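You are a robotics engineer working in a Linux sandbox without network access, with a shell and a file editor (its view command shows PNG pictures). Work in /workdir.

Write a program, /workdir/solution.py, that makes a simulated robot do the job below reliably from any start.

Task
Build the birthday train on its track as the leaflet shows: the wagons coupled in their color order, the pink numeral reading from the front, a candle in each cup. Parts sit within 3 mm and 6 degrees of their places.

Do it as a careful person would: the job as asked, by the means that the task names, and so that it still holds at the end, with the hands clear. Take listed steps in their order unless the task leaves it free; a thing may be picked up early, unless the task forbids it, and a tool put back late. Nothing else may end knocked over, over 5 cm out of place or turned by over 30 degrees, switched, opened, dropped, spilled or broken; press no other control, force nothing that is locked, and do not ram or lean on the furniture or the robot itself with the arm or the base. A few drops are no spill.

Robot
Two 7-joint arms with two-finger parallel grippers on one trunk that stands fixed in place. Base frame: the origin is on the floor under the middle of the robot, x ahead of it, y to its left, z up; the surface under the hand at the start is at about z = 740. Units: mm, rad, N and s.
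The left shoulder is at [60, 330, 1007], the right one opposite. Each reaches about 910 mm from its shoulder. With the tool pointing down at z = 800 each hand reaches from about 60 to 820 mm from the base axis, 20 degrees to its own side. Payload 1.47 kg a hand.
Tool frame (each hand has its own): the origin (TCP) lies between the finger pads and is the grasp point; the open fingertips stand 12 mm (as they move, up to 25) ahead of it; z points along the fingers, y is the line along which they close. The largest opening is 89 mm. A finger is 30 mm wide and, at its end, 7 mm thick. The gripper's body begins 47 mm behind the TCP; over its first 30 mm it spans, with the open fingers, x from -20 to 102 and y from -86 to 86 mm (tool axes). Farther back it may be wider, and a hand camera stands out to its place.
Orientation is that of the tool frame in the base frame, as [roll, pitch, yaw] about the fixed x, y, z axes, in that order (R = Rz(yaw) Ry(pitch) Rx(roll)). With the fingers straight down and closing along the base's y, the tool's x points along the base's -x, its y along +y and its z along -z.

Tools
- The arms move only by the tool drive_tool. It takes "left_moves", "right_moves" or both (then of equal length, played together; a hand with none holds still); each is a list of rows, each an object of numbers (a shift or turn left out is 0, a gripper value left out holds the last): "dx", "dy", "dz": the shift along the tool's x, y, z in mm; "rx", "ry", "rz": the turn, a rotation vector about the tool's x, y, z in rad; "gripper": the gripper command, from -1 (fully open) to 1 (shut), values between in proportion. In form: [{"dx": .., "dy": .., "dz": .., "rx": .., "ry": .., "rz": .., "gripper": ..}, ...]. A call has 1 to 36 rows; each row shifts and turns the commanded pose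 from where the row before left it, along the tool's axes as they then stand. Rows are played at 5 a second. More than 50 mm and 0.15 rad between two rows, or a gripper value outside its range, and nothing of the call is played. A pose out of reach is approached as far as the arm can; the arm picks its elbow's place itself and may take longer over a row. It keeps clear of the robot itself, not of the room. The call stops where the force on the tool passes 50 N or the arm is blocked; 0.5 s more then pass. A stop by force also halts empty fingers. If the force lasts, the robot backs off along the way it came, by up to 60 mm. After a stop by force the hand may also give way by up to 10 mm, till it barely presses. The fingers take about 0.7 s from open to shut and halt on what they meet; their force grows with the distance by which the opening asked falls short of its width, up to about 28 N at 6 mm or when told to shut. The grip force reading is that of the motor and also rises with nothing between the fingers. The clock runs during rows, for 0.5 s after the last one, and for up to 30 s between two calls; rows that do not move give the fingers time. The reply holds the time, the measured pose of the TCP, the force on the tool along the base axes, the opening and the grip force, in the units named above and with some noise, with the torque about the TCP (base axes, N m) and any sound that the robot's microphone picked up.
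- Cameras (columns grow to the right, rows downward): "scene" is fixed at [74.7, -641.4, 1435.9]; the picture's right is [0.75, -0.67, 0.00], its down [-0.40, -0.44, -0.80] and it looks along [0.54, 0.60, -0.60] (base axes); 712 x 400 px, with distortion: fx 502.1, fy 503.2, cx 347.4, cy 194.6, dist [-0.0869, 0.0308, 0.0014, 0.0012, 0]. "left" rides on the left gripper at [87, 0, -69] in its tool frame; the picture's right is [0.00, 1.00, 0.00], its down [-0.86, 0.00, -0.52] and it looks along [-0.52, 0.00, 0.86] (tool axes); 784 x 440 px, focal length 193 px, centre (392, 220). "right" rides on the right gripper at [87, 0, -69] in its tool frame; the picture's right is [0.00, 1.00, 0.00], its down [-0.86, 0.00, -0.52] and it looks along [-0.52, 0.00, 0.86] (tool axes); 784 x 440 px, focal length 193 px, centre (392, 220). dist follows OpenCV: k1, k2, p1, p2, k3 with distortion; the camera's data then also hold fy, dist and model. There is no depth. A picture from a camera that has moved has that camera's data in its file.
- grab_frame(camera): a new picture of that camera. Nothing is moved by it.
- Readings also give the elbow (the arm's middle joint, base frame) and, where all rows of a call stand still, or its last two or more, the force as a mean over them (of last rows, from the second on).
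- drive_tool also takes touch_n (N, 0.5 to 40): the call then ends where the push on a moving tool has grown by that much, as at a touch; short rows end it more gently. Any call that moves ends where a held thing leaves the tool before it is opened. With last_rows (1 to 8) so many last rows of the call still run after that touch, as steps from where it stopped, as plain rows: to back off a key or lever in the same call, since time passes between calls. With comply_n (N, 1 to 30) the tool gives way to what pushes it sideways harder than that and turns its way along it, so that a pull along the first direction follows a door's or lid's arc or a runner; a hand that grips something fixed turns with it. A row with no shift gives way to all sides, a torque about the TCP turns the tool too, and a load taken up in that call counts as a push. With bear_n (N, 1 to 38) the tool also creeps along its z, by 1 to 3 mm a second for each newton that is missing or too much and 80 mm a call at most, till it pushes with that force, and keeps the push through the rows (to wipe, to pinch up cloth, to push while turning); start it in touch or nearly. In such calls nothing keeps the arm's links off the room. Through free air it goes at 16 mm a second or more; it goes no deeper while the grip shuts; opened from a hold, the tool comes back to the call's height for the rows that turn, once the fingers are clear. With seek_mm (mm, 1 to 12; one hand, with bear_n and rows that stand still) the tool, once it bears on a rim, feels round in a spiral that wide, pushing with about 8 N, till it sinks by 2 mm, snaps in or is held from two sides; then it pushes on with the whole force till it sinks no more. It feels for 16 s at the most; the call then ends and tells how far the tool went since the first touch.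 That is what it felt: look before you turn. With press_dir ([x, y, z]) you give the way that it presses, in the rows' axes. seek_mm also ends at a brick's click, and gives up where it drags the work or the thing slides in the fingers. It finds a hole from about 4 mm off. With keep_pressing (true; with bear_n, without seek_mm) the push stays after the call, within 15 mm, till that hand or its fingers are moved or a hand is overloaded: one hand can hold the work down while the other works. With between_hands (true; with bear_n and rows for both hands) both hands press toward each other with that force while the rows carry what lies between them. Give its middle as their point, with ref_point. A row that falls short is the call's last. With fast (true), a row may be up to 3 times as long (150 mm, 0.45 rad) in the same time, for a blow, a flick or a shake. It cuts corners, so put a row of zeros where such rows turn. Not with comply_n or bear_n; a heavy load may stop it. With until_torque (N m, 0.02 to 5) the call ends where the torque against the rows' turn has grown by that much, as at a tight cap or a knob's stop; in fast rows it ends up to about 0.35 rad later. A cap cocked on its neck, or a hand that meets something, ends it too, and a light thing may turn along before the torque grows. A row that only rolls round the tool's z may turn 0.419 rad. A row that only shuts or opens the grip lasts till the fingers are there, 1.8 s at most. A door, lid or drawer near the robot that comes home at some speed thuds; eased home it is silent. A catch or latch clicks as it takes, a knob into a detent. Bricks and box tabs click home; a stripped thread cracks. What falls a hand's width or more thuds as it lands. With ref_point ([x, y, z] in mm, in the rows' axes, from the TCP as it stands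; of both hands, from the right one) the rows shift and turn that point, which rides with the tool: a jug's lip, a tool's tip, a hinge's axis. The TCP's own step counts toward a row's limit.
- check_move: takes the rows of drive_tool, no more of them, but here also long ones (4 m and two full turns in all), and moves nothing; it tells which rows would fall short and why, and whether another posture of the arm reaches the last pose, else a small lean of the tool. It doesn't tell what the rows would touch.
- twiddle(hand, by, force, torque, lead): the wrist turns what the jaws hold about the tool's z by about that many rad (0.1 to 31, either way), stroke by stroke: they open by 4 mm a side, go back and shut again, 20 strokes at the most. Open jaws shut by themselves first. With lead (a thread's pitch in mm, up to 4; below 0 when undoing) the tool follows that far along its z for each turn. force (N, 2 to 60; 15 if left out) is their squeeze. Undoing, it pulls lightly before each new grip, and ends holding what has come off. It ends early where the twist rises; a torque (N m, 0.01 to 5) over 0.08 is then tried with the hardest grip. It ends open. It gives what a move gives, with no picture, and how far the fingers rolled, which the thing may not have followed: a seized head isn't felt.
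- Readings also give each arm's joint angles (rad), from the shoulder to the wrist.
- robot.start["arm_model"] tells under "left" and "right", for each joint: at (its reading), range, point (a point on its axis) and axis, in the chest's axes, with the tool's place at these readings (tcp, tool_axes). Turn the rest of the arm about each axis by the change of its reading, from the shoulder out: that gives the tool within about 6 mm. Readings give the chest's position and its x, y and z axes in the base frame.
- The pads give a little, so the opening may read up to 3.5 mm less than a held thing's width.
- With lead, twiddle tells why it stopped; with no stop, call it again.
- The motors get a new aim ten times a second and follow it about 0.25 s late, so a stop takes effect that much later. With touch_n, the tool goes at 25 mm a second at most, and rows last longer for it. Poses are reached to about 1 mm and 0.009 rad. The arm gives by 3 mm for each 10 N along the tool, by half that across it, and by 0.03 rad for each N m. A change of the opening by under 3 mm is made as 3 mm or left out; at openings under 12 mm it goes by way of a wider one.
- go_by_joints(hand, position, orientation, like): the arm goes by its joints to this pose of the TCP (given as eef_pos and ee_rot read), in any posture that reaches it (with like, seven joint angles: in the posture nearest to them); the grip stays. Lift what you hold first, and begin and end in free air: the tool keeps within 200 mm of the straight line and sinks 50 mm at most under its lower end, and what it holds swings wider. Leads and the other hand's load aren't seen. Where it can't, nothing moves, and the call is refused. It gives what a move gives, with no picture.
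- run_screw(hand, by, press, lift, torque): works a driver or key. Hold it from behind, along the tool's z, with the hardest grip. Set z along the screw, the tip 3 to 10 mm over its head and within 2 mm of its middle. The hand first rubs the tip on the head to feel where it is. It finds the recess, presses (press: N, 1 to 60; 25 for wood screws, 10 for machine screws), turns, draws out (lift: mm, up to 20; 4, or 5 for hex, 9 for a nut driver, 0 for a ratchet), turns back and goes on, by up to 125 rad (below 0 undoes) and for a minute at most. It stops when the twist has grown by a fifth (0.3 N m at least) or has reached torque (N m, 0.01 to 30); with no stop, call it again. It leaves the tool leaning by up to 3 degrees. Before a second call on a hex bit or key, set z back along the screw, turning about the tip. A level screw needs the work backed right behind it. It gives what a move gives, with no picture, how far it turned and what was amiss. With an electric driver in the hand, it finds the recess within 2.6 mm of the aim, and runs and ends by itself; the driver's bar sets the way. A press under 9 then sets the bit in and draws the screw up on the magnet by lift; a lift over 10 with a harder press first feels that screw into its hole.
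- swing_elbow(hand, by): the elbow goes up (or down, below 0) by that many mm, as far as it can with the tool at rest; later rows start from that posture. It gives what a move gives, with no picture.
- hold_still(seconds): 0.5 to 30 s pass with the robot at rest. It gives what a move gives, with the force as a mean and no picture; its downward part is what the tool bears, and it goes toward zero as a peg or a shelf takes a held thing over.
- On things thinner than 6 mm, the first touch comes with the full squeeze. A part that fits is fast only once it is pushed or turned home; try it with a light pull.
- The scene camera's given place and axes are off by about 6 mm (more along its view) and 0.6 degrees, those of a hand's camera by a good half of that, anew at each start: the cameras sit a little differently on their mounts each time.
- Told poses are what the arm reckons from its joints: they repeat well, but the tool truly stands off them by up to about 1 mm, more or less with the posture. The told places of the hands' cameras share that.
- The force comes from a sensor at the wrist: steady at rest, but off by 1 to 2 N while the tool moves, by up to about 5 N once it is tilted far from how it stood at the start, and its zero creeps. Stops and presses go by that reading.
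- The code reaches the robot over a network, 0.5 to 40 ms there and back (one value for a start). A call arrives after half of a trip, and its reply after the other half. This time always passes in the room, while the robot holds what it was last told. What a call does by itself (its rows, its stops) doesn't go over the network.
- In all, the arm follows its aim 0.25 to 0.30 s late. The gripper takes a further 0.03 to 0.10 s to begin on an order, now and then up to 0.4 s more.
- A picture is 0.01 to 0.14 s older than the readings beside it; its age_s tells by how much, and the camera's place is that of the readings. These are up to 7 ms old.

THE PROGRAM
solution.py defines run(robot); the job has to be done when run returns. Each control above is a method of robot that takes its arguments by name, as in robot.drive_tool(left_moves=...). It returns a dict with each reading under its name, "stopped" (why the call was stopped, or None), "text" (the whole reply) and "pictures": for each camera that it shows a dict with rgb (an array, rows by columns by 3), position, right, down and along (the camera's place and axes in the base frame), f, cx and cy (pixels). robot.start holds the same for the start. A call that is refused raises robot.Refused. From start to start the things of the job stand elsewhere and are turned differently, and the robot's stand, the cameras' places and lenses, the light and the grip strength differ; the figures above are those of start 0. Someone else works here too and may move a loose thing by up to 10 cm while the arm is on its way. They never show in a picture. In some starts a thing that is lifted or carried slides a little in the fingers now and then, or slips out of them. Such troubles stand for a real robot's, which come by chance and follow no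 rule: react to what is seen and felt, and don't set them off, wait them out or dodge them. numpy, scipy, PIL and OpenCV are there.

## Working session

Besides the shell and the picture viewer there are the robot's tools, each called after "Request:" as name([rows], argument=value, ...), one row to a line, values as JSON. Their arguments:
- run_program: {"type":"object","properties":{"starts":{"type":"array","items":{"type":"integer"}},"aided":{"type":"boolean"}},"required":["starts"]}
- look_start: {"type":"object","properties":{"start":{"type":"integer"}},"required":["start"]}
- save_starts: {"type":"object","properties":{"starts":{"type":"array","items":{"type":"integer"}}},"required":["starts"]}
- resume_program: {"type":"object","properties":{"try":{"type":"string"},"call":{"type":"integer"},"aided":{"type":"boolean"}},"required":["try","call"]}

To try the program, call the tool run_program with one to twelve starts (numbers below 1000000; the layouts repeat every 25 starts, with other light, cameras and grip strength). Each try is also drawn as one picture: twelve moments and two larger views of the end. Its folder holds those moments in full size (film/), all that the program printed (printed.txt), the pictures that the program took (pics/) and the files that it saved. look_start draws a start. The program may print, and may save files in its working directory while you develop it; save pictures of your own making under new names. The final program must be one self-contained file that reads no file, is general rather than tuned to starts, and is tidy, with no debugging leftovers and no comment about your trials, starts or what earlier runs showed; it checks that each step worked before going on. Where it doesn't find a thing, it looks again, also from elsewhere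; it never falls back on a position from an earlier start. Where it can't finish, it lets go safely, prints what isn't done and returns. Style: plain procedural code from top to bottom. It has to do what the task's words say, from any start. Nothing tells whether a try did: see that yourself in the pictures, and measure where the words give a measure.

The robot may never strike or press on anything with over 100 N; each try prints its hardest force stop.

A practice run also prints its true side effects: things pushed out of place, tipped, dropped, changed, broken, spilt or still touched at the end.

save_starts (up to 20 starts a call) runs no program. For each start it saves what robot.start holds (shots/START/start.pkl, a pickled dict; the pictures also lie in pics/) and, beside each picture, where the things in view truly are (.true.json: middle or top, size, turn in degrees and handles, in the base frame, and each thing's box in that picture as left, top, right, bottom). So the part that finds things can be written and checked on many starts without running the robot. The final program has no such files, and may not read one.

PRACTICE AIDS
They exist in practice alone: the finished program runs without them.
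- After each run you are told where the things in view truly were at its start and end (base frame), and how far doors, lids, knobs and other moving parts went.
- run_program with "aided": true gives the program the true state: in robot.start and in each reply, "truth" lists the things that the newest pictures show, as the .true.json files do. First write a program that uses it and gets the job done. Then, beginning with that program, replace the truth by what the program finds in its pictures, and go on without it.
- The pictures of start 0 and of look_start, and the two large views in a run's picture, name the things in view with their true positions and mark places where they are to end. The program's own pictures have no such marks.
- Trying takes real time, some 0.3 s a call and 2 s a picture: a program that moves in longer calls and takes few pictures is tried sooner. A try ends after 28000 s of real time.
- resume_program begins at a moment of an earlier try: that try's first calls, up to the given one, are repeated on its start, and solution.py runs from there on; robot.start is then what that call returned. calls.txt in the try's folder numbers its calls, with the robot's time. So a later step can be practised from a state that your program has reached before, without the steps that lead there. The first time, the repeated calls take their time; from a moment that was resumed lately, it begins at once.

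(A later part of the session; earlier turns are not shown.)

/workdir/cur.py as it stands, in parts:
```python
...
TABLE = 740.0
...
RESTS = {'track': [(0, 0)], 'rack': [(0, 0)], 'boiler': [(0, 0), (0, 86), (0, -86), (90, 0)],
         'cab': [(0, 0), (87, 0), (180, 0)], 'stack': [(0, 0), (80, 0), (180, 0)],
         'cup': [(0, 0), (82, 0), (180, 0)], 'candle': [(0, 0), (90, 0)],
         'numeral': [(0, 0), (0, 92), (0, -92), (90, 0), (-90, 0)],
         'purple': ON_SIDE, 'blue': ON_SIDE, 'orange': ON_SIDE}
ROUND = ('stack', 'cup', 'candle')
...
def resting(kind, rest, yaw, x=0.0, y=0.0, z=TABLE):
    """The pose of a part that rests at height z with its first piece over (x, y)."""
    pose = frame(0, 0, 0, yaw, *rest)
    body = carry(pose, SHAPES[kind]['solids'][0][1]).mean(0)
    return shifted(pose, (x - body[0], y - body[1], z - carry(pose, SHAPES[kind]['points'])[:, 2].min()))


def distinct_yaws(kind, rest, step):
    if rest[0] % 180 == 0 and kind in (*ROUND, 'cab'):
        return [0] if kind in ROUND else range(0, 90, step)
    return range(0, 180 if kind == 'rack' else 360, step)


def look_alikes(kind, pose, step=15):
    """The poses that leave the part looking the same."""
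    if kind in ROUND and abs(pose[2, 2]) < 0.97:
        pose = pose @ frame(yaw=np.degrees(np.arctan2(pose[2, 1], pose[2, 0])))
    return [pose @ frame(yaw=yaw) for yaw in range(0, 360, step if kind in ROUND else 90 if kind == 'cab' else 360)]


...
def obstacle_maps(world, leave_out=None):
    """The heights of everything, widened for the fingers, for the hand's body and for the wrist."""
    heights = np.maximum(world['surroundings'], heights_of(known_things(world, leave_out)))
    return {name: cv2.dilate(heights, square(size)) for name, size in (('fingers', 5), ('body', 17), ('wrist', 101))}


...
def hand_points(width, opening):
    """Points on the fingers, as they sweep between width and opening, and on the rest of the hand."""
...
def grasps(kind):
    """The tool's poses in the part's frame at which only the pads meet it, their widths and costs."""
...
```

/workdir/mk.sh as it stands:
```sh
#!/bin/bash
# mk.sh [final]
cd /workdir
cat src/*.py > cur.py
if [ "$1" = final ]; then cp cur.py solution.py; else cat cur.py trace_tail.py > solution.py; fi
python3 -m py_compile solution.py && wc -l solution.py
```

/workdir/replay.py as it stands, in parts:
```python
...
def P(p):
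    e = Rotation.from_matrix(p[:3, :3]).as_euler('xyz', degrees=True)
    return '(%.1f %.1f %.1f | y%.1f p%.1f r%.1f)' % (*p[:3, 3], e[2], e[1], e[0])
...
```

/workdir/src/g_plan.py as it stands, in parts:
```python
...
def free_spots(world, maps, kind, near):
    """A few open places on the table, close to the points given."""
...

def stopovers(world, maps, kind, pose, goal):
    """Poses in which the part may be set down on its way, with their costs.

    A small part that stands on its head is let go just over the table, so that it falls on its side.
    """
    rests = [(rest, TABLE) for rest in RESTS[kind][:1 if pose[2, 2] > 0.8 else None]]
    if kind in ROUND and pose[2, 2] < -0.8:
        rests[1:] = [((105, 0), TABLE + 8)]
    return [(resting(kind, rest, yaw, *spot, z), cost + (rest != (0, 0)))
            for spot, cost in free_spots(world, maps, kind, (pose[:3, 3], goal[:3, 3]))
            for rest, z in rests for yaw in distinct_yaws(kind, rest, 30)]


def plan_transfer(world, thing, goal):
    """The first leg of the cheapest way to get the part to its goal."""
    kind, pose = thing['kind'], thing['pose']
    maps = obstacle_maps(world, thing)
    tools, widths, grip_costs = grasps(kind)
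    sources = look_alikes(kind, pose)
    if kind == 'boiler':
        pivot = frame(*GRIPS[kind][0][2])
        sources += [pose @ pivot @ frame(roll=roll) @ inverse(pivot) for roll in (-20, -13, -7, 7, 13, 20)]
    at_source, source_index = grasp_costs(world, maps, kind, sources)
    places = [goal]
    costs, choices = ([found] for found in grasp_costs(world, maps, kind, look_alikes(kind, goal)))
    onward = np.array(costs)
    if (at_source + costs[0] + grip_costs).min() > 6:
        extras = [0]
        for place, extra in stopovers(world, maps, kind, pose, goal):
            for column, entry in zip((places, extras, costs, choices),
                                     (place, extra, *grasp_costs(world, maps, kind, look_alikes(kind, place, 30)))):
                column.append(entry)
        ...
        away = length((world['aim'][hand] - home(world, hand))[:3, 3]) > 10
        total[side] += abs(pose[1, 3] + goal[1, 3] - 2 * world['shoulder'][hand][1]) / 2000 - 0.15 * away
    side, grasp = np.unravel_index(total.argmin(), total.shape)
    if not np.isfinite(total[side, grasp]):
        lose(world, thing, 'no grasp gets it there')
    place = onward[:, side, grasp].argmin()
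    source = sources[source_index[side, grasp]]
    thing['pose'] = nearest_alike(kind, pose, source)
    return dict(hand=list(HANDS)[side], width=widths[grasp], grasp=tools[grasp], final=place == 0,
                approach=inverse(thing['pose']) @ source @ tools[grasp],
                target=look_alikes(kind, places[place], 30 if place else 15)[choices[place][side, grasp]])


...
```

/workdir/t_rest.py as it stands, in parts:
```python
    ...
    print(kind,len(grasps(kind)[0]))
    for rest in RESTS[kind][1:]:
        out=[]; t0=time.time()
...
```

```bash
cd /workdir && cat > /tmp/d.py <<'E'
import sys; sys.path.insert(0,'/workdir')
from t_rest import *
for kind in ('cup',):
    tools,widths,costs=grasps(kind)
    def ok(rest,z=TABLE):
        out=np.full(len(tools),-99.)
        for al in look_alikes(kind,resting(kind,rest,0,500,0,z),30):
            T=al@tools
            tilt=np.degrees(np.arccos((-T[:,2,2]).clip(-1,1)))
            for w in set(widths):
                i=np.nonzero((widths==w)&(tilt<62)&(abs(T[:,2,1])<0.55))[0]
                if len(i)==0: continue
                f,b=hand_points(round(w),round(w+9))
                z=lambda pts:(pts@T[i,:3,:3].transpose(0,2,1)+T[i,None,:3,3])[...,2].min(1)-TABLE
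                out[i]=np.maximum(out[i],np.minimum(z(f),z(b)-4))
        return out
    A=ok((180,0)); B=ok((105,0),TABLE+8); C=ok((0,0))
    for i in np.nonzero((A>-1)&(B>-50))[0][::2]: print(widths[i],P(tools[i]),round(A[i],1),round(B[i],1),costs[i])
    print(np.minimum(B,C).max())
E
OMP_NUM_THREADS=1 python3 /tmp/d.py | head -50
```

```text
22.0 (10.6 0.0 -7.2 | y180.0 p55.0 r-0.0) 0.3 7.5 1.6
22.0 (2.2 0.0 -9.4 | y180.0 p35.0 r-0.0) 0.3 -5.1 1.6
22.0 (-0.1 0.0 -7.6 | y180.0 p20.0 r-0.0) -0.9 -34.9 1.1
22.0 (-0.1 -0.0 -7.6 | y0.0 p-20.0 r-0.0) -0.9 -1.1 1.1
22.0 (0.1 0.0 -7.6 | y180.0 p-20.0 r-0.0) -0.9 -1.1 1.1
22.0 (0.1 -0.0 -7.6 | y0.0 p20.0 r-0.0) -0.9 -34.9 1.1
22.0 (-2.2 0.0 -9.4 | y180.0 p-35.0 r-0.0) 0.3 -0.4 1.6
22.0 (-6.5 -0.0 -8.7 | y0.0 p45.0 r-0.0) 0.3 3.3 1.6
16.2 (19.0 0.0 -12.3 | y180.0 p55.0 r-0.0) 5.4 16.9 2.0
16.2 (23.0 0.0 -6.6 | y180.0 p55.0 r-0.0) -0.3 19.3 2.5
16.2 (21.6 0.0 -8.6 | y180.0 p55.0 r-0.0) 1.8 18.4 2.9
16.2 (11.8 0.0 -22.5 | y180.0 p55.0 r-0.0) 15.7 12.6 3.6
16.2 (11.4 0.0 -20.3 | y180.0 p45.0 r-0.0) 11.9 11.0 2.5
16.2 (16.4 0.0 -15.4 | y180.0 p45.0 r-0.0) 7.0 14.5 2.8
16.2 (19.6 0.0 -12.2 | y180.0 p45.0 r-0.0) 3.8 16.8 2.9
16.2 (22.1 0.0 -9.7 | y180.0 p45.0 r-0.0) 1.3 18.5 3.1
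16.2 (7.6 -0.0 -24.2 | y0.0 p-45.0 r-0.0) 1.3 8.3 3.6
16.2 (7.6 0.0 -22.0 | y180.0 p35.0 r-0.0) 12.9 3.3 2.5
16.2 (13.3 0.0 -18.0 | y180.0 p35.0 r-0.0) 8.9 7.8 2.8
16.2 (17.0 0.0 -15.4 | y180.0 p35.0 r-0.0) 6.3 10.7 2.9
16.2 (19.9 0.0 -13.4 | y180.0 p35.0 r-0.0) 4.3 13.0 3.1
16.2 (23.5 0.0 -10.8 | y180.0 p35.0 r-0.0) 1.7 15.8 3.6
16.2 (19.0 -0.0 -14.0 | y0.0 p-35.0 r-0.0) 4.9 17.0 2.5
16.2 (13.3 -0.0 -18.0 | y0.0 p-35.0 r-0.0) 8.9 12.5 2.8
16.2 (9.6 -0.0 -20.6 | y0.0 p-35.0 r-0.0) 11.5 9.6 2.9
16.2 (6.7 -0.0 -22.6 | y0.0 p-35.0 r-0.0) 13.5 7.3 3.1
16.2 (3.1 -0.0 -25.2 | y0.0 p-35.0 r-0.0) 16.0 4.5 3.6
16.2 (1.4 0.0 -23.2 | y180.0 p20.0 r-0.0) 14.7 -29.4 2.5
16.2 (7.9 0.0 -20.8 | y180.0 p20.0 r-0.0) 12.3 -23.7 2.8
16.2 (12.2 0.0 -19.3 | y180.0 p20.0 r-0.0) 10.7 -20.0 2.9
16.2 (15.4 0.0 -18.1 | y180.0 p20.0 r-0.0) 9.5 -17.1 3.1
16.2 (19.7 0.0 -16.5 | y180.0 p20.0 r-0.0) 8.0 -13.4 3.6
16.2 (14.5 -0.0 -18.4 | y0.0 p-20.0 r-0.0) 9.9 15.8 2.5
16.2 (7.9 -0.0 -20.8 | y0.0 p-20.0 r-0.0) 12.3 10.0 2.8
16.2 (3.7 -0.0 -22.3 | y0.0 p-20.0 r-0.0) 13.8 6.4 2.9
16.2 (0.4 -0.0 -23.5 | y0.0 p-20.0 r-0.0) 15.0 3.5 3.1
16.2 (-3.8 -0.0 -25.1 | y0.0 p-20.0 r-0.0) 16.6 -0.2 3.6
16.2 (-14.5 0.0 -18.4 | y180.0 p-20.0 r-0.0) 9.9 15.8 2.5
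16.2 (-7.9 0.0 -20.8 | y180.0 p-20.0 r-0.0) 12.3 10.0 2.8
16.2 (-3.7 0.0 -22.3 | y180.0 p-20.0 r-0.0) 13.8 6.4 2.9
16.2 (-0.4 0.0 -23.5 | y180.0 p-20.0 r-0.0) 15.0 3.5 3.1
16.2 (3.8 0.0 -25.1 | y180.0 p-20.0 r-0.0) 16.6 -0.2 3.6
16.2 (-1.4 -0.0 -23.2 | y0.0 p20.0 r-0.0) 14.7 -29.4 2.5
16.2 (-7.9 -0.0 -20.8 | y0.0 p20.0 r-0.0) 12.3 -23.7 2.8
16.2 (-12.2 -0.0 -19.3 | y0.0 p20.0 r-0.0) 10.7 -20.0 2.9
16.2 (-15.4 -0.0 -18.1 | y0.0 p20.0 r-0.0) 9.5 -17.1 3.1
16.2 (-19.7 -0.0 -16.5 | y0.0 p20.0 r-0.0) 8.0 -13.4 3.6
16.2 (-19.0 0.0 -14.0 | y180.0 p-35.0 r-0.0) 4.9 17.0 2.5
16.2 (-13.3 0.0 -18.0 | y180.0 p-35.0 r-0.0) 8.9 12.5 2.8
16.2 (-9.6 0.0 -20.6 | y180.0 p-35.0 r-0.0) 11.5 9.6 2.9
```

```bash
cd /workdir && python3 - <<'E'
p='src/g_plan.py'; s=open(p).read()
old=s[s.index('def stopovers'):s.index('def plan_transfer')]
new='''def stopovers(world, maps, kind, pose, goal):
    """Poses in which the part may be set down on its way, with their costs."""
    rests = RESTS[kind][:1] if pose[2, 2] > 0.8 else RESTS[kind]
    return [(resting(kind, rest, yaw, *spot), cost + (rest != (0, 0)))
            for spot, cost in free_spots(world, maps, kind, (pose[:3, 3], goal[:3, 3]))
            for rest in rests for yaw in distinct_yaws(kind, rest, 30)]


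'''
s=s.replace(old,new)
s=s.replace('''    """The first leg of the cheapest way to get the part to its goal."""
    kind, pose = thing['kind'], thing['pose']
    maps = obstacle_maps(world, thing)
''','''    """The first leg of the cheapest way to get the part to its goal.

    A round part that stands on its head is first tipped over, just above the table.
    """
    kind, pose = thing['kind'], thing['pose']
    maps = obstacle_maps(world, thing)
    on_head = kind in ROUND and pose[2, 2] < -0.8
    for spot, _ in free_spots(world, maps, kind, [pose[:3, 3]])[:1] if on_head else []:
        goal = resting(kind, (105, 0), 0, *spot, TABLE + 8)
''')
s=s.replace("final=place == 0,","final=place == 0 and not on_head,")
open(p,'w').write(s)
p='t_rest.py'; s=open(p).read()
s=s.replace("for rest in RESTS[kind][1:]:","for rest in RESTS[kind][2:]:")
open(p,'w').write(s)
E
./mk.sh; export OMP_NUM_THREADS=1; (timeout 500 python3 t_rest.py cup > /tmp/a.txt &) ; timeout 500 python3 t_rest.py stack; sleep 75; cat /tmp/a.txt
```

```text
1655 solution.py
stack 1588
   (180, 0) r16:55>24,r25:35>45 | l16:35>40,r25:35>45 | r16:55>24,r25:37>45 | r16:35>40,l25:45>35 | l16:35>42,l25:35>45 | r16:55>24,r25:35>45 | r16:35>40,l25:35>45 | r16:55>24,r25:28>55 [19s]
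cup 2192
   (180, 0) r16:35>40,r22:2>2,l22:47>35,r22:0>0 | l16:35>40,r22:47>35,r22:0>0 | r16:20>56,r22:47>35,r22:0>0 | r16:35>40,l22:8>8,r22:47>35,l22:0>0 | l16:45>33,l22:47>35,l22:0>0 | r16:35>46,r22:27>55,r22:0>0 | r16:35>40,r22:47>35,l22:0>0 | r16:20>56,r22:2>2,l22:47>35,r22:0>0 [93s]
```

Request:
run_program(starts=[1,3,10,12,13,14,17,19,23,24], aided=true)

```text
start 1: the program ran to its end; ended at 548 s after 324 calls; force stops 0; side effects: none; picture: runs/017_start1/film.png
truly, at the start (base frame, mm): train track middle [504.0, -24.0, 768.0], turned -95.0 degrees; engine boiler middle [637.0, 501.0, 767.0], turned 90.0 degrees; smoke stack middle [412.0, 180.0, 755.0], turned 172.0 degrees; engine cab middle [609.0, 383.0, 763.0], turned 104.0 degrees; purple wagon middle [628.0, 188.0, 755.0], turned 71.0 degrees; blue wagon middle [714.0, 330.0, 755.0], turned -96.0 degrees; orange wagon middle [747.0, 161.0, 755.0], turned -88.0 degrees; number four middle [541.0, -374.0, 772.0], turned 15.0 degrees; candle cup middle [636.0, -124.0, 750.0], turned 106.0 degrees; birthday candle middle [751.0, -74.0, 781.0], turned -101.0 degrees; candle cup middle [591.0, -239.0, 750.0], turned 86.0 degrees; birthday candle middle [742.0, -123.0, 781.0], turned -101.0 degrees; candle cup middle [641.0, -254.0, 750.0], turned 113.0 degrees; birthday candle middle [732.0, -172.0, 781.0], turned -101.0 degrees; candle cup middle [706.0, -287.0, 750.0], turned -53.0 degrees; birthday candle middle [723.0, -221.0, 781.0], turned -101.0 degrees
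truly, at the end (base frame, mm): train track middle [504.0, -24.0, 768.0], turned -95.0 degrees; engine boiler middle [520.0, 160.0, 801.0], turned -95.0 degrees; smoke stack middle [521.0, 173.0, 832.0], turned 156.0 degrees; engine cab middle [516.0, 107.0, 805.0], turned -5.0 degrees; purple wagon middle [509.0, 26.0, 767.0], turned -94.0 degrees; blue wagon middle [501.0, -75.0, 767.0], turned -95.0 degrees; orange wagon middle [492.0, -177.0, 767.0], turned -95.0 degrees; number four middle [510.0, 26.0, 806.0], turned -94.0 degrees; candle cup middle [503.0, -53.0, 784.0], turned -35.0 degrees; birthday candle middle [490.0, -199.0, 814.0], turned -35.0 degrees; candle cup middle [499.0, -98.0, 784.0], turned 32.0 degrees; birthday candle middle [503.0, -53.0, 814.0], turned -49.0 degrees; candle cup middle [494.0, -156.0, 784.0], turned 31.0 degrees; birthday candle middle [499.0, -98.0, 814.0], turned -95.0 degrees; candle cup middle [490.0, -199.0, 784.0], turned -29.0 degrees; birthday candle middle [494.0, -156.0, 814.0], turned 70.0 degrees
The train is built.
clock 548 real 835

start 3: the program ran to its end; ended at 1201 s after 465 calls; force stops 0; side effects: none; picture: runs/017_start3/film.png
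truly, at the start (base frame, mm): train track middle [535.0, 0.0, 768.0], turned -90.0 degrees; engine boiler middle [421.0, -14.0, 767.0], turned -159.0 degrees; smoke stack middle [702.0, 394.0, 755.0], turned -114.0 degrees; engine cab middle [592.0, 479.0, 763.0], turned 26.0 degrees; purple wagon middle [639.0, 109.0, 755.0], turned -72.0 degrees; blue wagon middle [610.0, 360.0, 755.0], turned -66.0 degrees; orange wagon middle [744.0, 113.0, 755.0], turned -100.0 degrees; number four middle [377.0, -260.0, 772.0], turned -25.0 degrees; candle cup middle [651.0, -51.0, 750.0], turned -68.0 degrees; birthday candle middle [751.0, -129.0, 781.0], turned -100.0 degrees; candle cup middle [669.0, -193.0, 750.0], turned 69.0 degrees; birthday candle middle [742.0, -178.0, 781.0], turned -100.0 degrees; candle cup middle [644.0, -309.0, 750.0], turned -88.0 degrees; birthday candle middle [733.0, -228.0, 781.0], turned -100.0 degrees; candle cup middle [601.0, -305.0, 750.0], turned 166.0 degrees; birthday candle middle [724.0, -277.0, 781.0], turned -100.0 degrees
truly, at the end (base frame, mm): train track middle [535.0, 0.0, 768.0], turned -90.0 degrees; engine boiler middle [535.0, 186.0, 801.0], turned -90.0 degrees; smoke stack middle [535.0, 199.0, 832.0], turned 128.0 degrees; engine cab middle [535.0, 132.0, 805.0], turned 0.0 degrees; purple wagon middle [535.0, 51.0, 767.0], turned -90.0 degrees; blue wagon middle [535.0, -50.0, 767.0], turned -90.0 degrees; orange wagon middle [535.0, -153.0, 767.0], turned -90.0 degrees; number four middle [535.0, 50.0, 806.0], turned -90.0 degrees; candle cup middle [535.0, -28.0, 784.0], turned -68.0 degrees; birthday candle middle [360.0, -38.0, 775.0], turned 0.0 degrees; candle cup middle [535.0, -73.0, 784.0],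 turned -157.0 degrees; birthday candle middle [742.0, -178.0, 781.0], turned -100.0 degrees; candle cup middle [535.0, -176.0, 784.0], turned -114.0 degrees; birthday candle middle [733.0, -228.0, 781.0], turned -100.0 degrees; candle cup middle [535.0, -132.0, 784.0], turned 46.0 degrees; birthday candle middle [724.0, -277.0, 781.0], turned -100.0 degrees
candle 1: its place is not as expected
orange wagon: it may have left its place
cup 3: no grasp gets it there
cup 3: no grasp gets it there
cup 3: no grasp gets it there
cup 3: no grasp gets it there
cup 3: no grasp gets it there
cup 3: no grasp gets it there
cup 3: no grasp gets it there
cup 3: no grasp gets it there
Giving up: too many setbacks with the cup 3
Not done: cup 3, cup 4, candle 1, candle 2, candle 3, candle 4
clock 1201 real 1754

start 10: the program ran to its end; ended at 630 s after 392 calls; force stops 0; side effects: none; picture: runs/017_start10/film.png
truly, at the start (base frame, mm): train track middle [507.0, 33.0, 768.0], turned -89.0 degrees; engine boiler middle [669.0, 74.0, 767.0], turned 132.0 degrees; smoke stack middle [336.0, 225.0, 755.0], turned 114.0 degrees; engine cab middle [441.0, 424.0, 763.0], turned -147.0 degrees; purple wagon middle [639.0, 237.0, 755.0], turned -138.0 degrees; blue wagon middle [683.0, 389.0, 755.0], turned 98.0 degrees; orange wagon middle [743.0, 196.0, 755.0], turned 89.0 degrees; number four middle [375.0, -57.0, 772.0], turned 11.0 degrees; candle cup middle [717.0, -86.0, 750.0], turned -102.0 degrees; birthday candle middle [770.0, -169.0, 781.0], turned -115.0 degrees; candle cup middle [661.0, -101.0, 750.0], turned -63.0 degrees; birthday candle middle [749.0, -214.0, 781.0], turned -115.0 degrees; candle cup middle [630.0, -208.0,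 750.0], turned 24.0 degrees; birthday candle middle [728.0, -260.0, 781.0], turned -115.0 degrees; candle cup middle [564.0, -269.0, 750.0], turned -29.0 degrees; birthday candle middle [707.0, -305.0, 781.0], turned -115.0 degrees
truly, at the end (base frame, mm): train track middle [507.0, 33.0, 768.0], turned -89.0 degrees; engine boiler middle [505.0, 218.0, 801.0], turned -89.0 degrees; smoke stack middle [505.0, 231.0, 832.0], turned 21.0 degrees; engine cab middle [506.0, 165.0, 805.0], turned 91.0 degrees; purple wagon middle [507.0, 84.0, 767.0], turned -89.0 degrees; blue wagon middle [508.0, -18.0, 767.0], turned -89.0 degrees; orange wagon middle [509.0, -120.0, 767.0], turned -89.0 degrees; number four middle [507.0, 83.0, 806.0], turned -89.0 degrees; candle cup middle [510.0, -142.0, 784.0], turned 113.0 degrees; birthday candle middle [508.0, 4.0, 814.0], turned -29.0 degrees; candle cup middle [508.0, 4.0, 784.0], turned -94.0 degrees; birthday candle middle [508.0, -40.0, 814.0], turned 1.0 degrees; candle cup middle [508.0, -40.0, 784.0], turned 40.0 degrees; birthday candle middle [509.0, -98.0, 814.0], turned -179.0 degrees; candle cup middle [509.0, -98.0, 784.0], turned -155.0 degrees; birthday candle middle [510.0, -143.0, 814.0], turned -179.0 degrees
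blue wagon: it slipped out of the fingers
blue wagon: it slipped out of the fingers
The train is built.
clock 630 real 886

start 12: the program ran to its end; ended at 615 s after 398 calls; force stops 0; side effects: none; picture: runs/017_start12/film.png
truly, at the start (base frame, mm): train track middle [585.0, 50.0, 768.0], turned -90.0 degrees; engine boiler middle [393.0, 305.0, 767.0], turned -137.0 degrees; smoke stack middle [664.0, 459.0, 755.0], turned 157.0 degrees; engine cab middle [465.0, 107.0, 763.0], turned 72.0 degrees; purple wagon middle [692.0, 206.0, 755.0], turned -66.0 degrees; blue wagon middle [777.0, 393.0, 755.0], turned -67.0 degrees; orange wagon middle [800.0, 183.0, 755.0], turned -100.0 degrees; number four middle [765.0, -82.0, 772.0], turned -176.0 degrees; candle cup middle [710.0, -41.0, 750.0], turned -76.0 degrees; birthday candle middle [755.0, -194.0, 781.0], turned -97.0 degrees; candle cup middle [705.0, -113.0, 750.0], turned -112.0 degrees; birthday candle middle [749.0, -244.0, 781.0], turned -97.0 degrees; candle cup middle [565.0, -296.0, 750.0], turned -69.0 degrees; birthday candle middle [743.0, -293.0, 781.0], turned -97.0 degrees; candle cup middle [661.0, -307.0, 750.0], turned -57.0 degrees; birthday candle middle [737.0, -343.0, 781.0], turned -97.0 degrees
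truly, at the end (base frame, mm): train track middle [585.0, 50.0, 768.0], turned -90.0 degrees; engine boiler middle [585.0, 236.0, 801.0], turned -90.0 degrees; smoke stack middle [585.0, 249.0, 832.0], turned -21.0 degrees; engine cab middle [585.0, 182.0, 805.0], turned 0.0 degrees; purple wagon middle [585.0, 101.0, 767.0], turned -91.0 degrees; blue wagon middle [586.0, -2.0, 767.0], turned -90.0 degrees; orange wagon middle [586.0, -103.0, 767.0], turned -90.0 degrees; number four middle [586.0, 99.0, 806.0], turned -91.0 degrees; candle cup middle [586.0, 20.0, 784.0], turned 61.0 degrees; birthday candle middle [586.0, 20.0, 814.0], turned -60.0 degrees; candle cup middle [586.0, -24.0, 784.0], turned 143.0 degrees; birthday candle middle [586.0, -25.0, 814.0], turned -75.0 degrees; dough tub middle [390.0, 750.0, 773.0], turned 0.0 degrees; bubble bottle middle [330.0, 820.0, 786.0], turned 0.0 degrees; sidewalk chalk middle [450.0, 820.0, 785.0], turned 0.0 degrees
The train is built.
clock 615 real 916

start 13: the program ran to its end; ended at 505 s after 334 calls; force stops 0; side effects: none; picture: runs/017_start13/film.png
truly, at the start (base frame, mm): train track middle [535.0, 0.0, 768.0], turned -90.0 degrees; engine boiler middle [506.0, 298.0, 767.0], turned -178.0 degrees; smoke stack middle [665.0, 351.0, 755.0], turned 151.0 degrees; engine cab middle [431.0, 36.0, 763.0], turned -85.0 degrees; purple wagon middle [702.0, 178.0, 755.0], turned -92.0 degrees; blue wagon middle [807.0, 306.0, 755.0], turned -94.0 degrees; orange wagon middle [713.0, 40.0, 755.0], turned -127.0 degrees; number four middle [632.0, -66.0, 772.0], turned -167.0 degrees; candle cup middle [747.0, -77.0, 750.0], turned -63.0 degrees; birthday candle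 middle [715.0, -205.0, 781.0], turned -79.0 degrees; candle cup middle [650.0, -230.0, 750.0], turned -107.0 degrees; birthday candle middle [725.0, -254.0, 781.0], turned -79.0 degrees; candle cup middle [604.0, -309.0, 750.0], turned -59.0 degrees; birthday candle middle [734.0, -303.0, 781.0], turned -79.0 degrees; candle cup middle [522.0, -366.0, 750.0], turned -83.0 degrees; birthday candle middle [743.0, -352.0, 781.0], turned -79.0 degrees
truly, at the end (base frame, mm): train track middle [535.0, 0.0, 768.0], turned -90.0 degrees; engine boiler middle [535.0, 186.0, 801.0], turned -90.0 degrees; smoke stack middle [536.0, 199.0, 832.0], turned 164.0 degrees; engine cab middle [535.0, 132.0, 805.0], turned -180.0 degrees; purple wagon middle [535.0, 51.0, 767.0], turned -90.0 degrees; blue wagon middle [535.0, -51.0, 767.0], turned -91.0 degrees; orange wagon middle [535.0, -152.0, 767.0], turned -90.0 degrees; number four middle [536.0, 50.0, 806.0], turned -90.0 degrees; candle cup middle [535.0, -29.0, 784.0], turned -122.0 degrees; birthday candle middle [535.0, -28.0, 814.0], turned 43.0 degrees; candle cup middle [535.0, -73.0, 784.0], turned 86.0 degrees; birthday candle middle [535.0, -73.0, 814.0], turned 165.0 degrees; candle cup middle [535.0, -131.0, 784.0], turned -67.0 degrees; birthday candle middle [535.0, -131.0, 814.0], turned 165.0 degrees; candle cup middle [535.0, -174.0, 784.0], turned -157.0 degrees; birthday candle middle [536.0, -174.0, 814.0], turned 180.0 degrees
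The train is built.
clock 504 real 780

start 14: the program ran to its end; ended at 515 s after 319 calls; force stops 0; side effects: none; picture: runs/017_start14/film.png
truly, at the start (base frame, mm): train track middle [516.0, 77.0, 768.0], turned -90.0 degrees; engine boiler middle [403.0, 262.0, 767.0], turned -44.0 degrees; smoke stack middle [729.0, 292.0, 755.0], turned 140.0 degrees; engine cab middle [517.0, 413.0, 763.0], turned -87.0 degrees; purple wagon middle [658.0, 220.0, 755.0], turned -83.0 degrees; blue wagon middle [671.0, 415.0, 755.0], turned 137.0 degrees; orange wagon middle [744.0, 196.0, 755.0], turned -87.0 degrees; number four middle [654.0, -47.0, 772.0], turned 84.0 degrees; candle cup middle [685.0, 48.0, 750.0], turned -76.0 degrees; birthday candle middle [678.0, -115.0, 781.0], turned -84.0 degrees; candle cup middle [607.0, -3.0, 750.0], turned -126.0 degrees; birthday candle middle [683.0, -164.0, 781.0], turned -84.0 degrees; candle cup middle [604.0, -131.0, 750.0], turned -76.0 degrees; birthday candle middle [688.0, -214.0, 781.0], turned -84.0 degrees; candle cup middle [568.0, -277.0, 750.0], turned -76.0 degrees; birthday candle middle [693.0, -264.0, 781.0], turned -84.0 degrees
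truly, at the end (base frame, mm): train track middle [516.0, 77.0, 768.0], turned -90.0 degrees; engine boiler middle [515.0, 262.0, 801.0], turned -90.0 degrees; smoke stack middle [516.0, 275.0, 832.0], turned 34.0 degrees; engine cab middle [515.0, 209.0, 805.0], turned -90.0 degrees; purple wagon middle [516.0, 126.0, 767.0], turned -90.0 degrees; blue wagon middle [517.0, 25.0, 767.0], turned -90.0 degrees; orange wagon middle [517.0, -77.0, 767.0], turned -90.0 degrees; number four middle [516.0, 125.0, 806.0], turned -90.0 degrees; candle cup middle [517.0, -56.0, 784.0], turned 156.0 degrees; birthday candle middle [518.0, 46.0, 814.0], turned 149.0 degrees; candle cup middle [518.0, 46.0, 784.0], turned 174.0 degrees; birthday candle middle [518.0, 1.0, 814.0], turned -180.0 degrees; candle cup middle [518.0, 2.0, 784.0], turned 66.0 degrees; birthday candle middle [517.0, -56.0, 814.0], turned -180.0 degrees; candle cup middle [517.0, -100.0, 784.0], turned 148.0 degrees; birthday candle middle [517.0, -100.0, 814.0], turned -179.0 degrees
The train is built.
clock 515 real 785

start 17: the program ran to its end; ended at 516 s after 311 calls; force stops 0; side effects: none; picture: runs/017_start17/film.png
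truly, at the start (base frame, mm): train track middle [492.0, -13.0, 768.0], turned -81.0 degrees; engine boiler middle [444.0, 292.0, 767.0], turned 89.0 degrees; smoke stack middle [596.0, 302.0, 755.0], turned 29.0 degrees; engine cab middle [585.0, 472.0, 763.0], turned 177.0 degrees; purple wagon middle [686.0, 71.0, 755.0], turned -122.0 degrees; blue wagon middle [712.0, 392.0, 755.0], turned 20.0 degrees; orange wagon middle [752.0, 239.0, 755.0], turned -95.0 degrees; number four middle [362.0, -248.0, 772.0], turned -34.0 degrees; candle cup middle [672.0, -142.0, 750.0], turned -103.0 degrees; birthday candle middle [752.0, -234.0, 781.0], turned -112.0 degrees; candle cup middle [565.0, -292.0, 750.0], turned -130.0 degrees; birthday candle middle [733.0, -280.0, 781.0], turned -112.0 degrees; candle cup middle [618.0, -186.0, 750.0], turned -96.0 degrees; birthday candle middle [714.0, -326.0, 781.0], turned -112.0 degrees; candle cup middle [603.0, -421.0, 750.0], turned -127.0 degrees; birthday candle middle [695.0, -372.0, 781.0], turned -112.0 degrees
truly, at the end (base frame, mm): train track middle [492.0, -13.0, 768.0], turned -81.0 degrees; engine boiler middle [465.0, 170.0, 801.0], turned -82.0 degrees; smoke stack middle [463.0, 184.0, 832.0], turned -84.0 degrees; engine cab middle [472.0, 117.0, 805.0], turned 98.0 degrees; purple wagon middle [485.0, 38.0, 767.0], turned -82.0 degrees; blue wagon middle [500.0, -63.0, 767.0], turned -81.0 degrees; orange wagon middle [515.0, -163.0, 767.0], turned -81.0 degrees; number four middle [485.0, 37.0, 806.0], turned -81.0 degrees; candle cup middle [504.0, -86.0, 784.0], turned 121.0 degrees; birthday candle middle [498.0, -42.0, 814.0], turned 39.0 degrees; candle cup middle [512.0, -143.0, 784.0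], turned 165.0 degrees; birthday candle middle [504.0, -86.0, 814.0], turned -171.0 degrees; candle cup middle [498.0, -42.0, 784.0], turned 122.0 degrees; birthday candle middle [512.0, -143.0, 814.0], turned 54.0 degrees; candle cup middle [519.0, -186.0, 784.0], turned 76.0 degrees; birthday candle middle [519.0, -186.0, 814.0], turned -156.0 degrees
The train is built.
clock 516 real 797

start 19: the program ran to its end; ended at 617 s after 354 calls; force stops 0; side effects: none; picture: runs/017_start19/film.png
truly, at the start (base frame, mm): train track middle [501.0, -45.0, 768.0], turned -90.0 degrees; engine boiler middle [479.0, 316.0, 767.0], turned -30.0 degrees; smoke stack middle [592.0, -27.0, 755.0], turned 177.0 degrees; engine cab middle [393.0, 187.0, 763.0], turned -137.0 degrees; purple wagon middle [649.0, 183.0, 755.0], turned -93.0 degrees; blue wagon middle [665.0, 326.0, 755.0], turned -85.0 degrees; orange wagon middle [743.0, 90.0, 755.0], turned -87.0 degrees; number four middle [612.0, -446.0, 772.0], turned -19.0 degrees; candle cup middle [631.0, -203.0, 750.0], turned -125.0 degrees; birthday candle middle [759.0, -241.0, 781.0], turned -91.0 degrees; candle cup middle [625.0, -253.0, 750.0], turned -74.0 degrees; birthday candle middle [758.0, -291.0, 781.0], turned -91.0 degrees; candle cup middle [550.0, -347.0, 750.0], turned -67.0 degrees; birthday candle middle [757.0, -341.0, 781.0], turned -91.0 degrees; candle cup middle [605.0, -389.0, 750.0], turned 67.0 degrees; birthday candle middle [756.0, -391.0, 781.0], turned -91.0 degrees
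truly, at the end (base frame, mm): train track middle [501.0, -45.0, 768.0], turned -90.0 degrees; engine boiler middle [500.0, 141.0, 801.0], turned -89.0 degrees; smoke stack middle [500.0, 154.0, 832.0], turned 133.0 degrees; engine cab middle [500.0, 88.0, 805.0], turned -179.0 degrees; purple wagon middle [501.0, 5.0, 767.0], turned -90.0 degrees; blue wagon middle [502.0, -96.0, 767.0], turned -90.0 degrees; orange wagon middle [503.0, -199.0, 767.0], turned -89.0 degrees; number four middle [501.0, 4.0, 806.0], turned -90.0 degrees; candle cup middle [502.0, -74.0, 784.0], turned 170.0 degrees; birthday candle middle [501.0, -74.0, 814.0], turned 45.0 degrees; candle cup middle [502.0, -118.0, 784.0], turned -156.0 degrees; birthday candle middle [503.0, -119.0, 814.0], turned -59.0 degrees; candle cup middle [504.0, -178.0, 784.0], turned -66.0 degrees; birthday candle middle [504.0, -178.0, 814.0], turned 60.0 degrees; candle cup middle [504.0, -222.0, 784.0], turned 68.0 degrees; birthday candle middle [504.0, -222.0, 814.0], turned 61.0 degrees
cup 1: it is no longer there
cup 1: it slipped out of the fingers
The train is built.
clock 616 real 924

start 23: the program ran to its end; ended at 668 s after 387 calls; force stops 0; side effects: none; picture: runs/017_start23/film.png
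truly, at the start (base frame, mm): train track middle [531.0, -16.0, 768.0], turned -93.0 degrees; engine boiler middle [792.0, 305.0, 767.0], turned -122.0 degrees; smoke stack middle [343.0, 178.0, 755.0], turned -162.0 degrees; engine cab middle [617.0, 324.0, 763.0], turned -124.0 degrees; purple wagon middle [655.0, 200.0, 755.0], turned -84.0 degrees; blue wagon middle [619.0, 456.0, 755.0], turned 139.0 degrees; orange wagon middle [754.0, 157.0, 755.0], turned -101.0 degrees; number four middle [676.0, -369.0, 772.0], turned -116.0 degrees; candle cup middle [609.0, -154.0, 750.0], turned -96.0 degrees; birthday candle middle [682.0, -142.0, 781.0], turned -88.0 degrees; candle cup middle [622.0, -222.0, 750.0], turned -108.0 degrees; birthday candle middle [683.0, -192.0, 781.0], turned -88.0 degrees; candle cup middle [525.0, -335.0, 750.0], turned -102.0 degrees; birthday candle middle [685.0, -242.0, 781.0], turned -88.0 degrees; candle cup middle [599.0, -282.0, 750.0], turned 154.0 degrees; birthday candle middle [687.0, -292.0, 781.0], turned -88.0 degrees
truly, at the end (base frame, mm): train track middle [531.0, -16.0, 768.0], turned -93.0 degrees; engine boiler middle [539.0, 170.0, 801.0], turned -93.0 degrees; smoke stack middle [540.0, 182.0, 832.0], turned 122.0 degrees; engine cab middle [537.0, 116.0, 805.0], turned 88.0 degrees; purple wagon middle [533.0, 34.0, 767.0], turned -93.0 degrees; blue wagon middle [529.0, -67.0, 767.0], turned -93.0 degrees; orange wagon middle [524.0, -169.0, 767.0], turned -93.0 degrees; number four middle [533.0, 33.0, 806.0], turned -93.0 degrees; candle cup middle [530.0, -45.0, 784.0], turned 52.0 degrees; birthday candle middle [529.0, -45.0, 814.0], turned -137.0 degrees; candle cup middle [528.0, -89.0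, 784.0], turned 174.0 degrees; birthday candle middle [528.0, -90.0, 814.0], turned -168.0 degrees; candle cup middle [523.0, -192.0, 784.0], turned -162.0 degrees; birthday candle middle [525.0, -148.0, 814.0], turned 178.0 degrees; candle cup middle [525.0, -148.0, 784.0], turned -178.0 degrees; birthday candle middle [523.0, -192.0, 814.0], turned 178.0 degrees
The train is built.
clock 668 real 1012

start 24: the program ran to its end; ended at 661 s after 369 calls; force stops 0; side effects: none; picture: runs/017_start24/film.png
truly, at the start (base frame, mm): train track middle [586.0, 40.0, 768.0], turned -92.0 degrees; engine boiler middle [582.0, 474.0, 767.0], turned 84.0 degrees; smoke stack middle [531.0, 317.0, 755.0], turned -14.0 degrees; engine cab middle [447.0, 334.0, 763.0], turned -141.0 degrees; purple wagon middle [751.0, 243.0, 755.0], turned -81.0 degrees; blue wagon middle [721.0, 396.0, 755.0], turned -79.0 degrees; orange wagon middle [757.0, 95.0, 755.0], turned -123.0 degrees; number four middle [786.0, -89.0, 772.0], turned -71.0 degrees; candle cup middle [679.0, -96.0, 750.0], turned 39.0 degrees; birthday candle middle [770.0, -184.0, 781.0], turned -102.0 degrees; candle cup middle [684.0, -210.0, 750.0], turned -103.0 degrees; birthday candle middle [759.0, -233.0, 781.0], turned -102.0 degrees; candle cup middle [555.0, -224.0, 750.0], turned -114.0 degrees; birthday candle middle [749.0, -282.0, 781.0], turned -102.0 degrees; candle cup middle [564.0, -373.0, 750.0], turned -112.0 degrees; birthday candle middle [739.0, -331.0, 781.0], turned -102.0 degrees
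truly, at the end (base frame, mm): train track middle [586.0, 40.0, 768.0], turned -92.0 degrees; engine boiler middle [592.0, 226.0, 801.0], turned -92.0 degrees; smoke stack middle [592.0, 238.0, 832.0], turned 150.0 degrees; engine cab middle [590.0, 172.0, 805.0], turned 88.0 degrees; purple wagon middle [588.0, 90.0, 767.0], turned -91.0 degrees; blue wagon middle [586.0, -11.0, 767.0], turned -91.0 degrees; orange wagon middle [583.0, -114.0, 767.0], turned -91.0 degrees; number four middle [588.0, 90.0, 806.0], turned -92.0 degrees; candle cup middle [587.0, 11.0, 784.0], turned -52.0 degrees; birthday candle middle [587.0, 11.0, 814.0], turned -17.0 degrees; candle cup middle [586.0, -33.0, 784.0], turned 23.0 degrees; birthday candle middle [586.0, -33.0, 814.0], turned 13.0 degrees; candle cup middle [584.0, -93.0, 784.0], turned -113.0 degrees; birthday candle middle [584.0, -92.0, 814.0], turned -1.0 degrees; candle cup middle [582.0, -137.0, 784.0], turned 139.0 degrees; birthday candle middle [582.0, -137.0, 814.0], turned -167.0 degrees
boiler: it is no longer there
cup 2: it slipped out of the fingers
The train is built.
clock 661 real 951
```

```bash
cd /workdir && grep -n "SETBACK\|=====" runs/017_start3/trace.txt | head -70
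```

```text
68:   40.5 work_on ========== boiler
127:   93.7 work_on ========== cab
170:  118.3 work_on ========== smoke stack
223:  147.2 work_on ========== purple wagon
268:  168.5 work_on ========== blue wagon
315:  195.0 work_on ========== orange wagon
362:  222.9 work_on ========== numeral
415:  251.3 work_on ========== cup 1
463:  280.0 work_on ========== cup 2
512:  312.6 work_on ========== cup 3
571:  343.7 work_on ========== cup 4
617:  364.4 work_on ========== candle 1
644:  380.0 !!!!! SETBACK its place is not as expected
721:  442.6 work_on ========== orange wagon
854:  545.7 work_on ========== orange wagon
901:  587.5 work_on ========== cup 3
960:  602.4 work_on ========== cup 3
1117:  719.0 work_on ========== cup 3
1183:  750.8 work_on ========== cup 3
1184:  750.8 !!!!! SETBACK no grasp gets it there
1186:  750.8 work_on ========== cup 3
1244:  790.3 work_on ========== cup 3
1245:  790.3 !!!!! SETBACK no grasp gets it there
1247:  790.3 work_on ========== cup 3
1412:  921.2 work_on ========== cup 3
1476:  963.6 work_on ========== cup 3
1477:  963.6 !!!!! SETBACK no grasp gets it there
1479:  963.6 work_on ========== cup 3
1537: 1008.9 work_on ========== cup 3
1538: 1008.9 !!!!! SETBACK no grasp gets it there
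1540: 1008.9 work_on ========== cup 3
1599: 1052.4 work_on ========== cup 3
1600: 1052.4 !!!!! SETBACK no grasp gets it there
1602: 1052.4 work_on ========== cup 3
1658: 1092.2 work_on ========== cup 3
1659: 1092.2 !!!!! SETBACK no grasp gets it there
1661: 1092.2 work_on ========== cup 3
1720: 1133.6 work_on ========== cup 3
1721: 1133.6 !!!!! SETBACK no grasp gets it there
1723: 1133.6 work_on ========== cup 3
1782: 1173.9 work_on ========== cup 3
1783: 1173.9 !!!!! SETBACK no grasp gets it there
```

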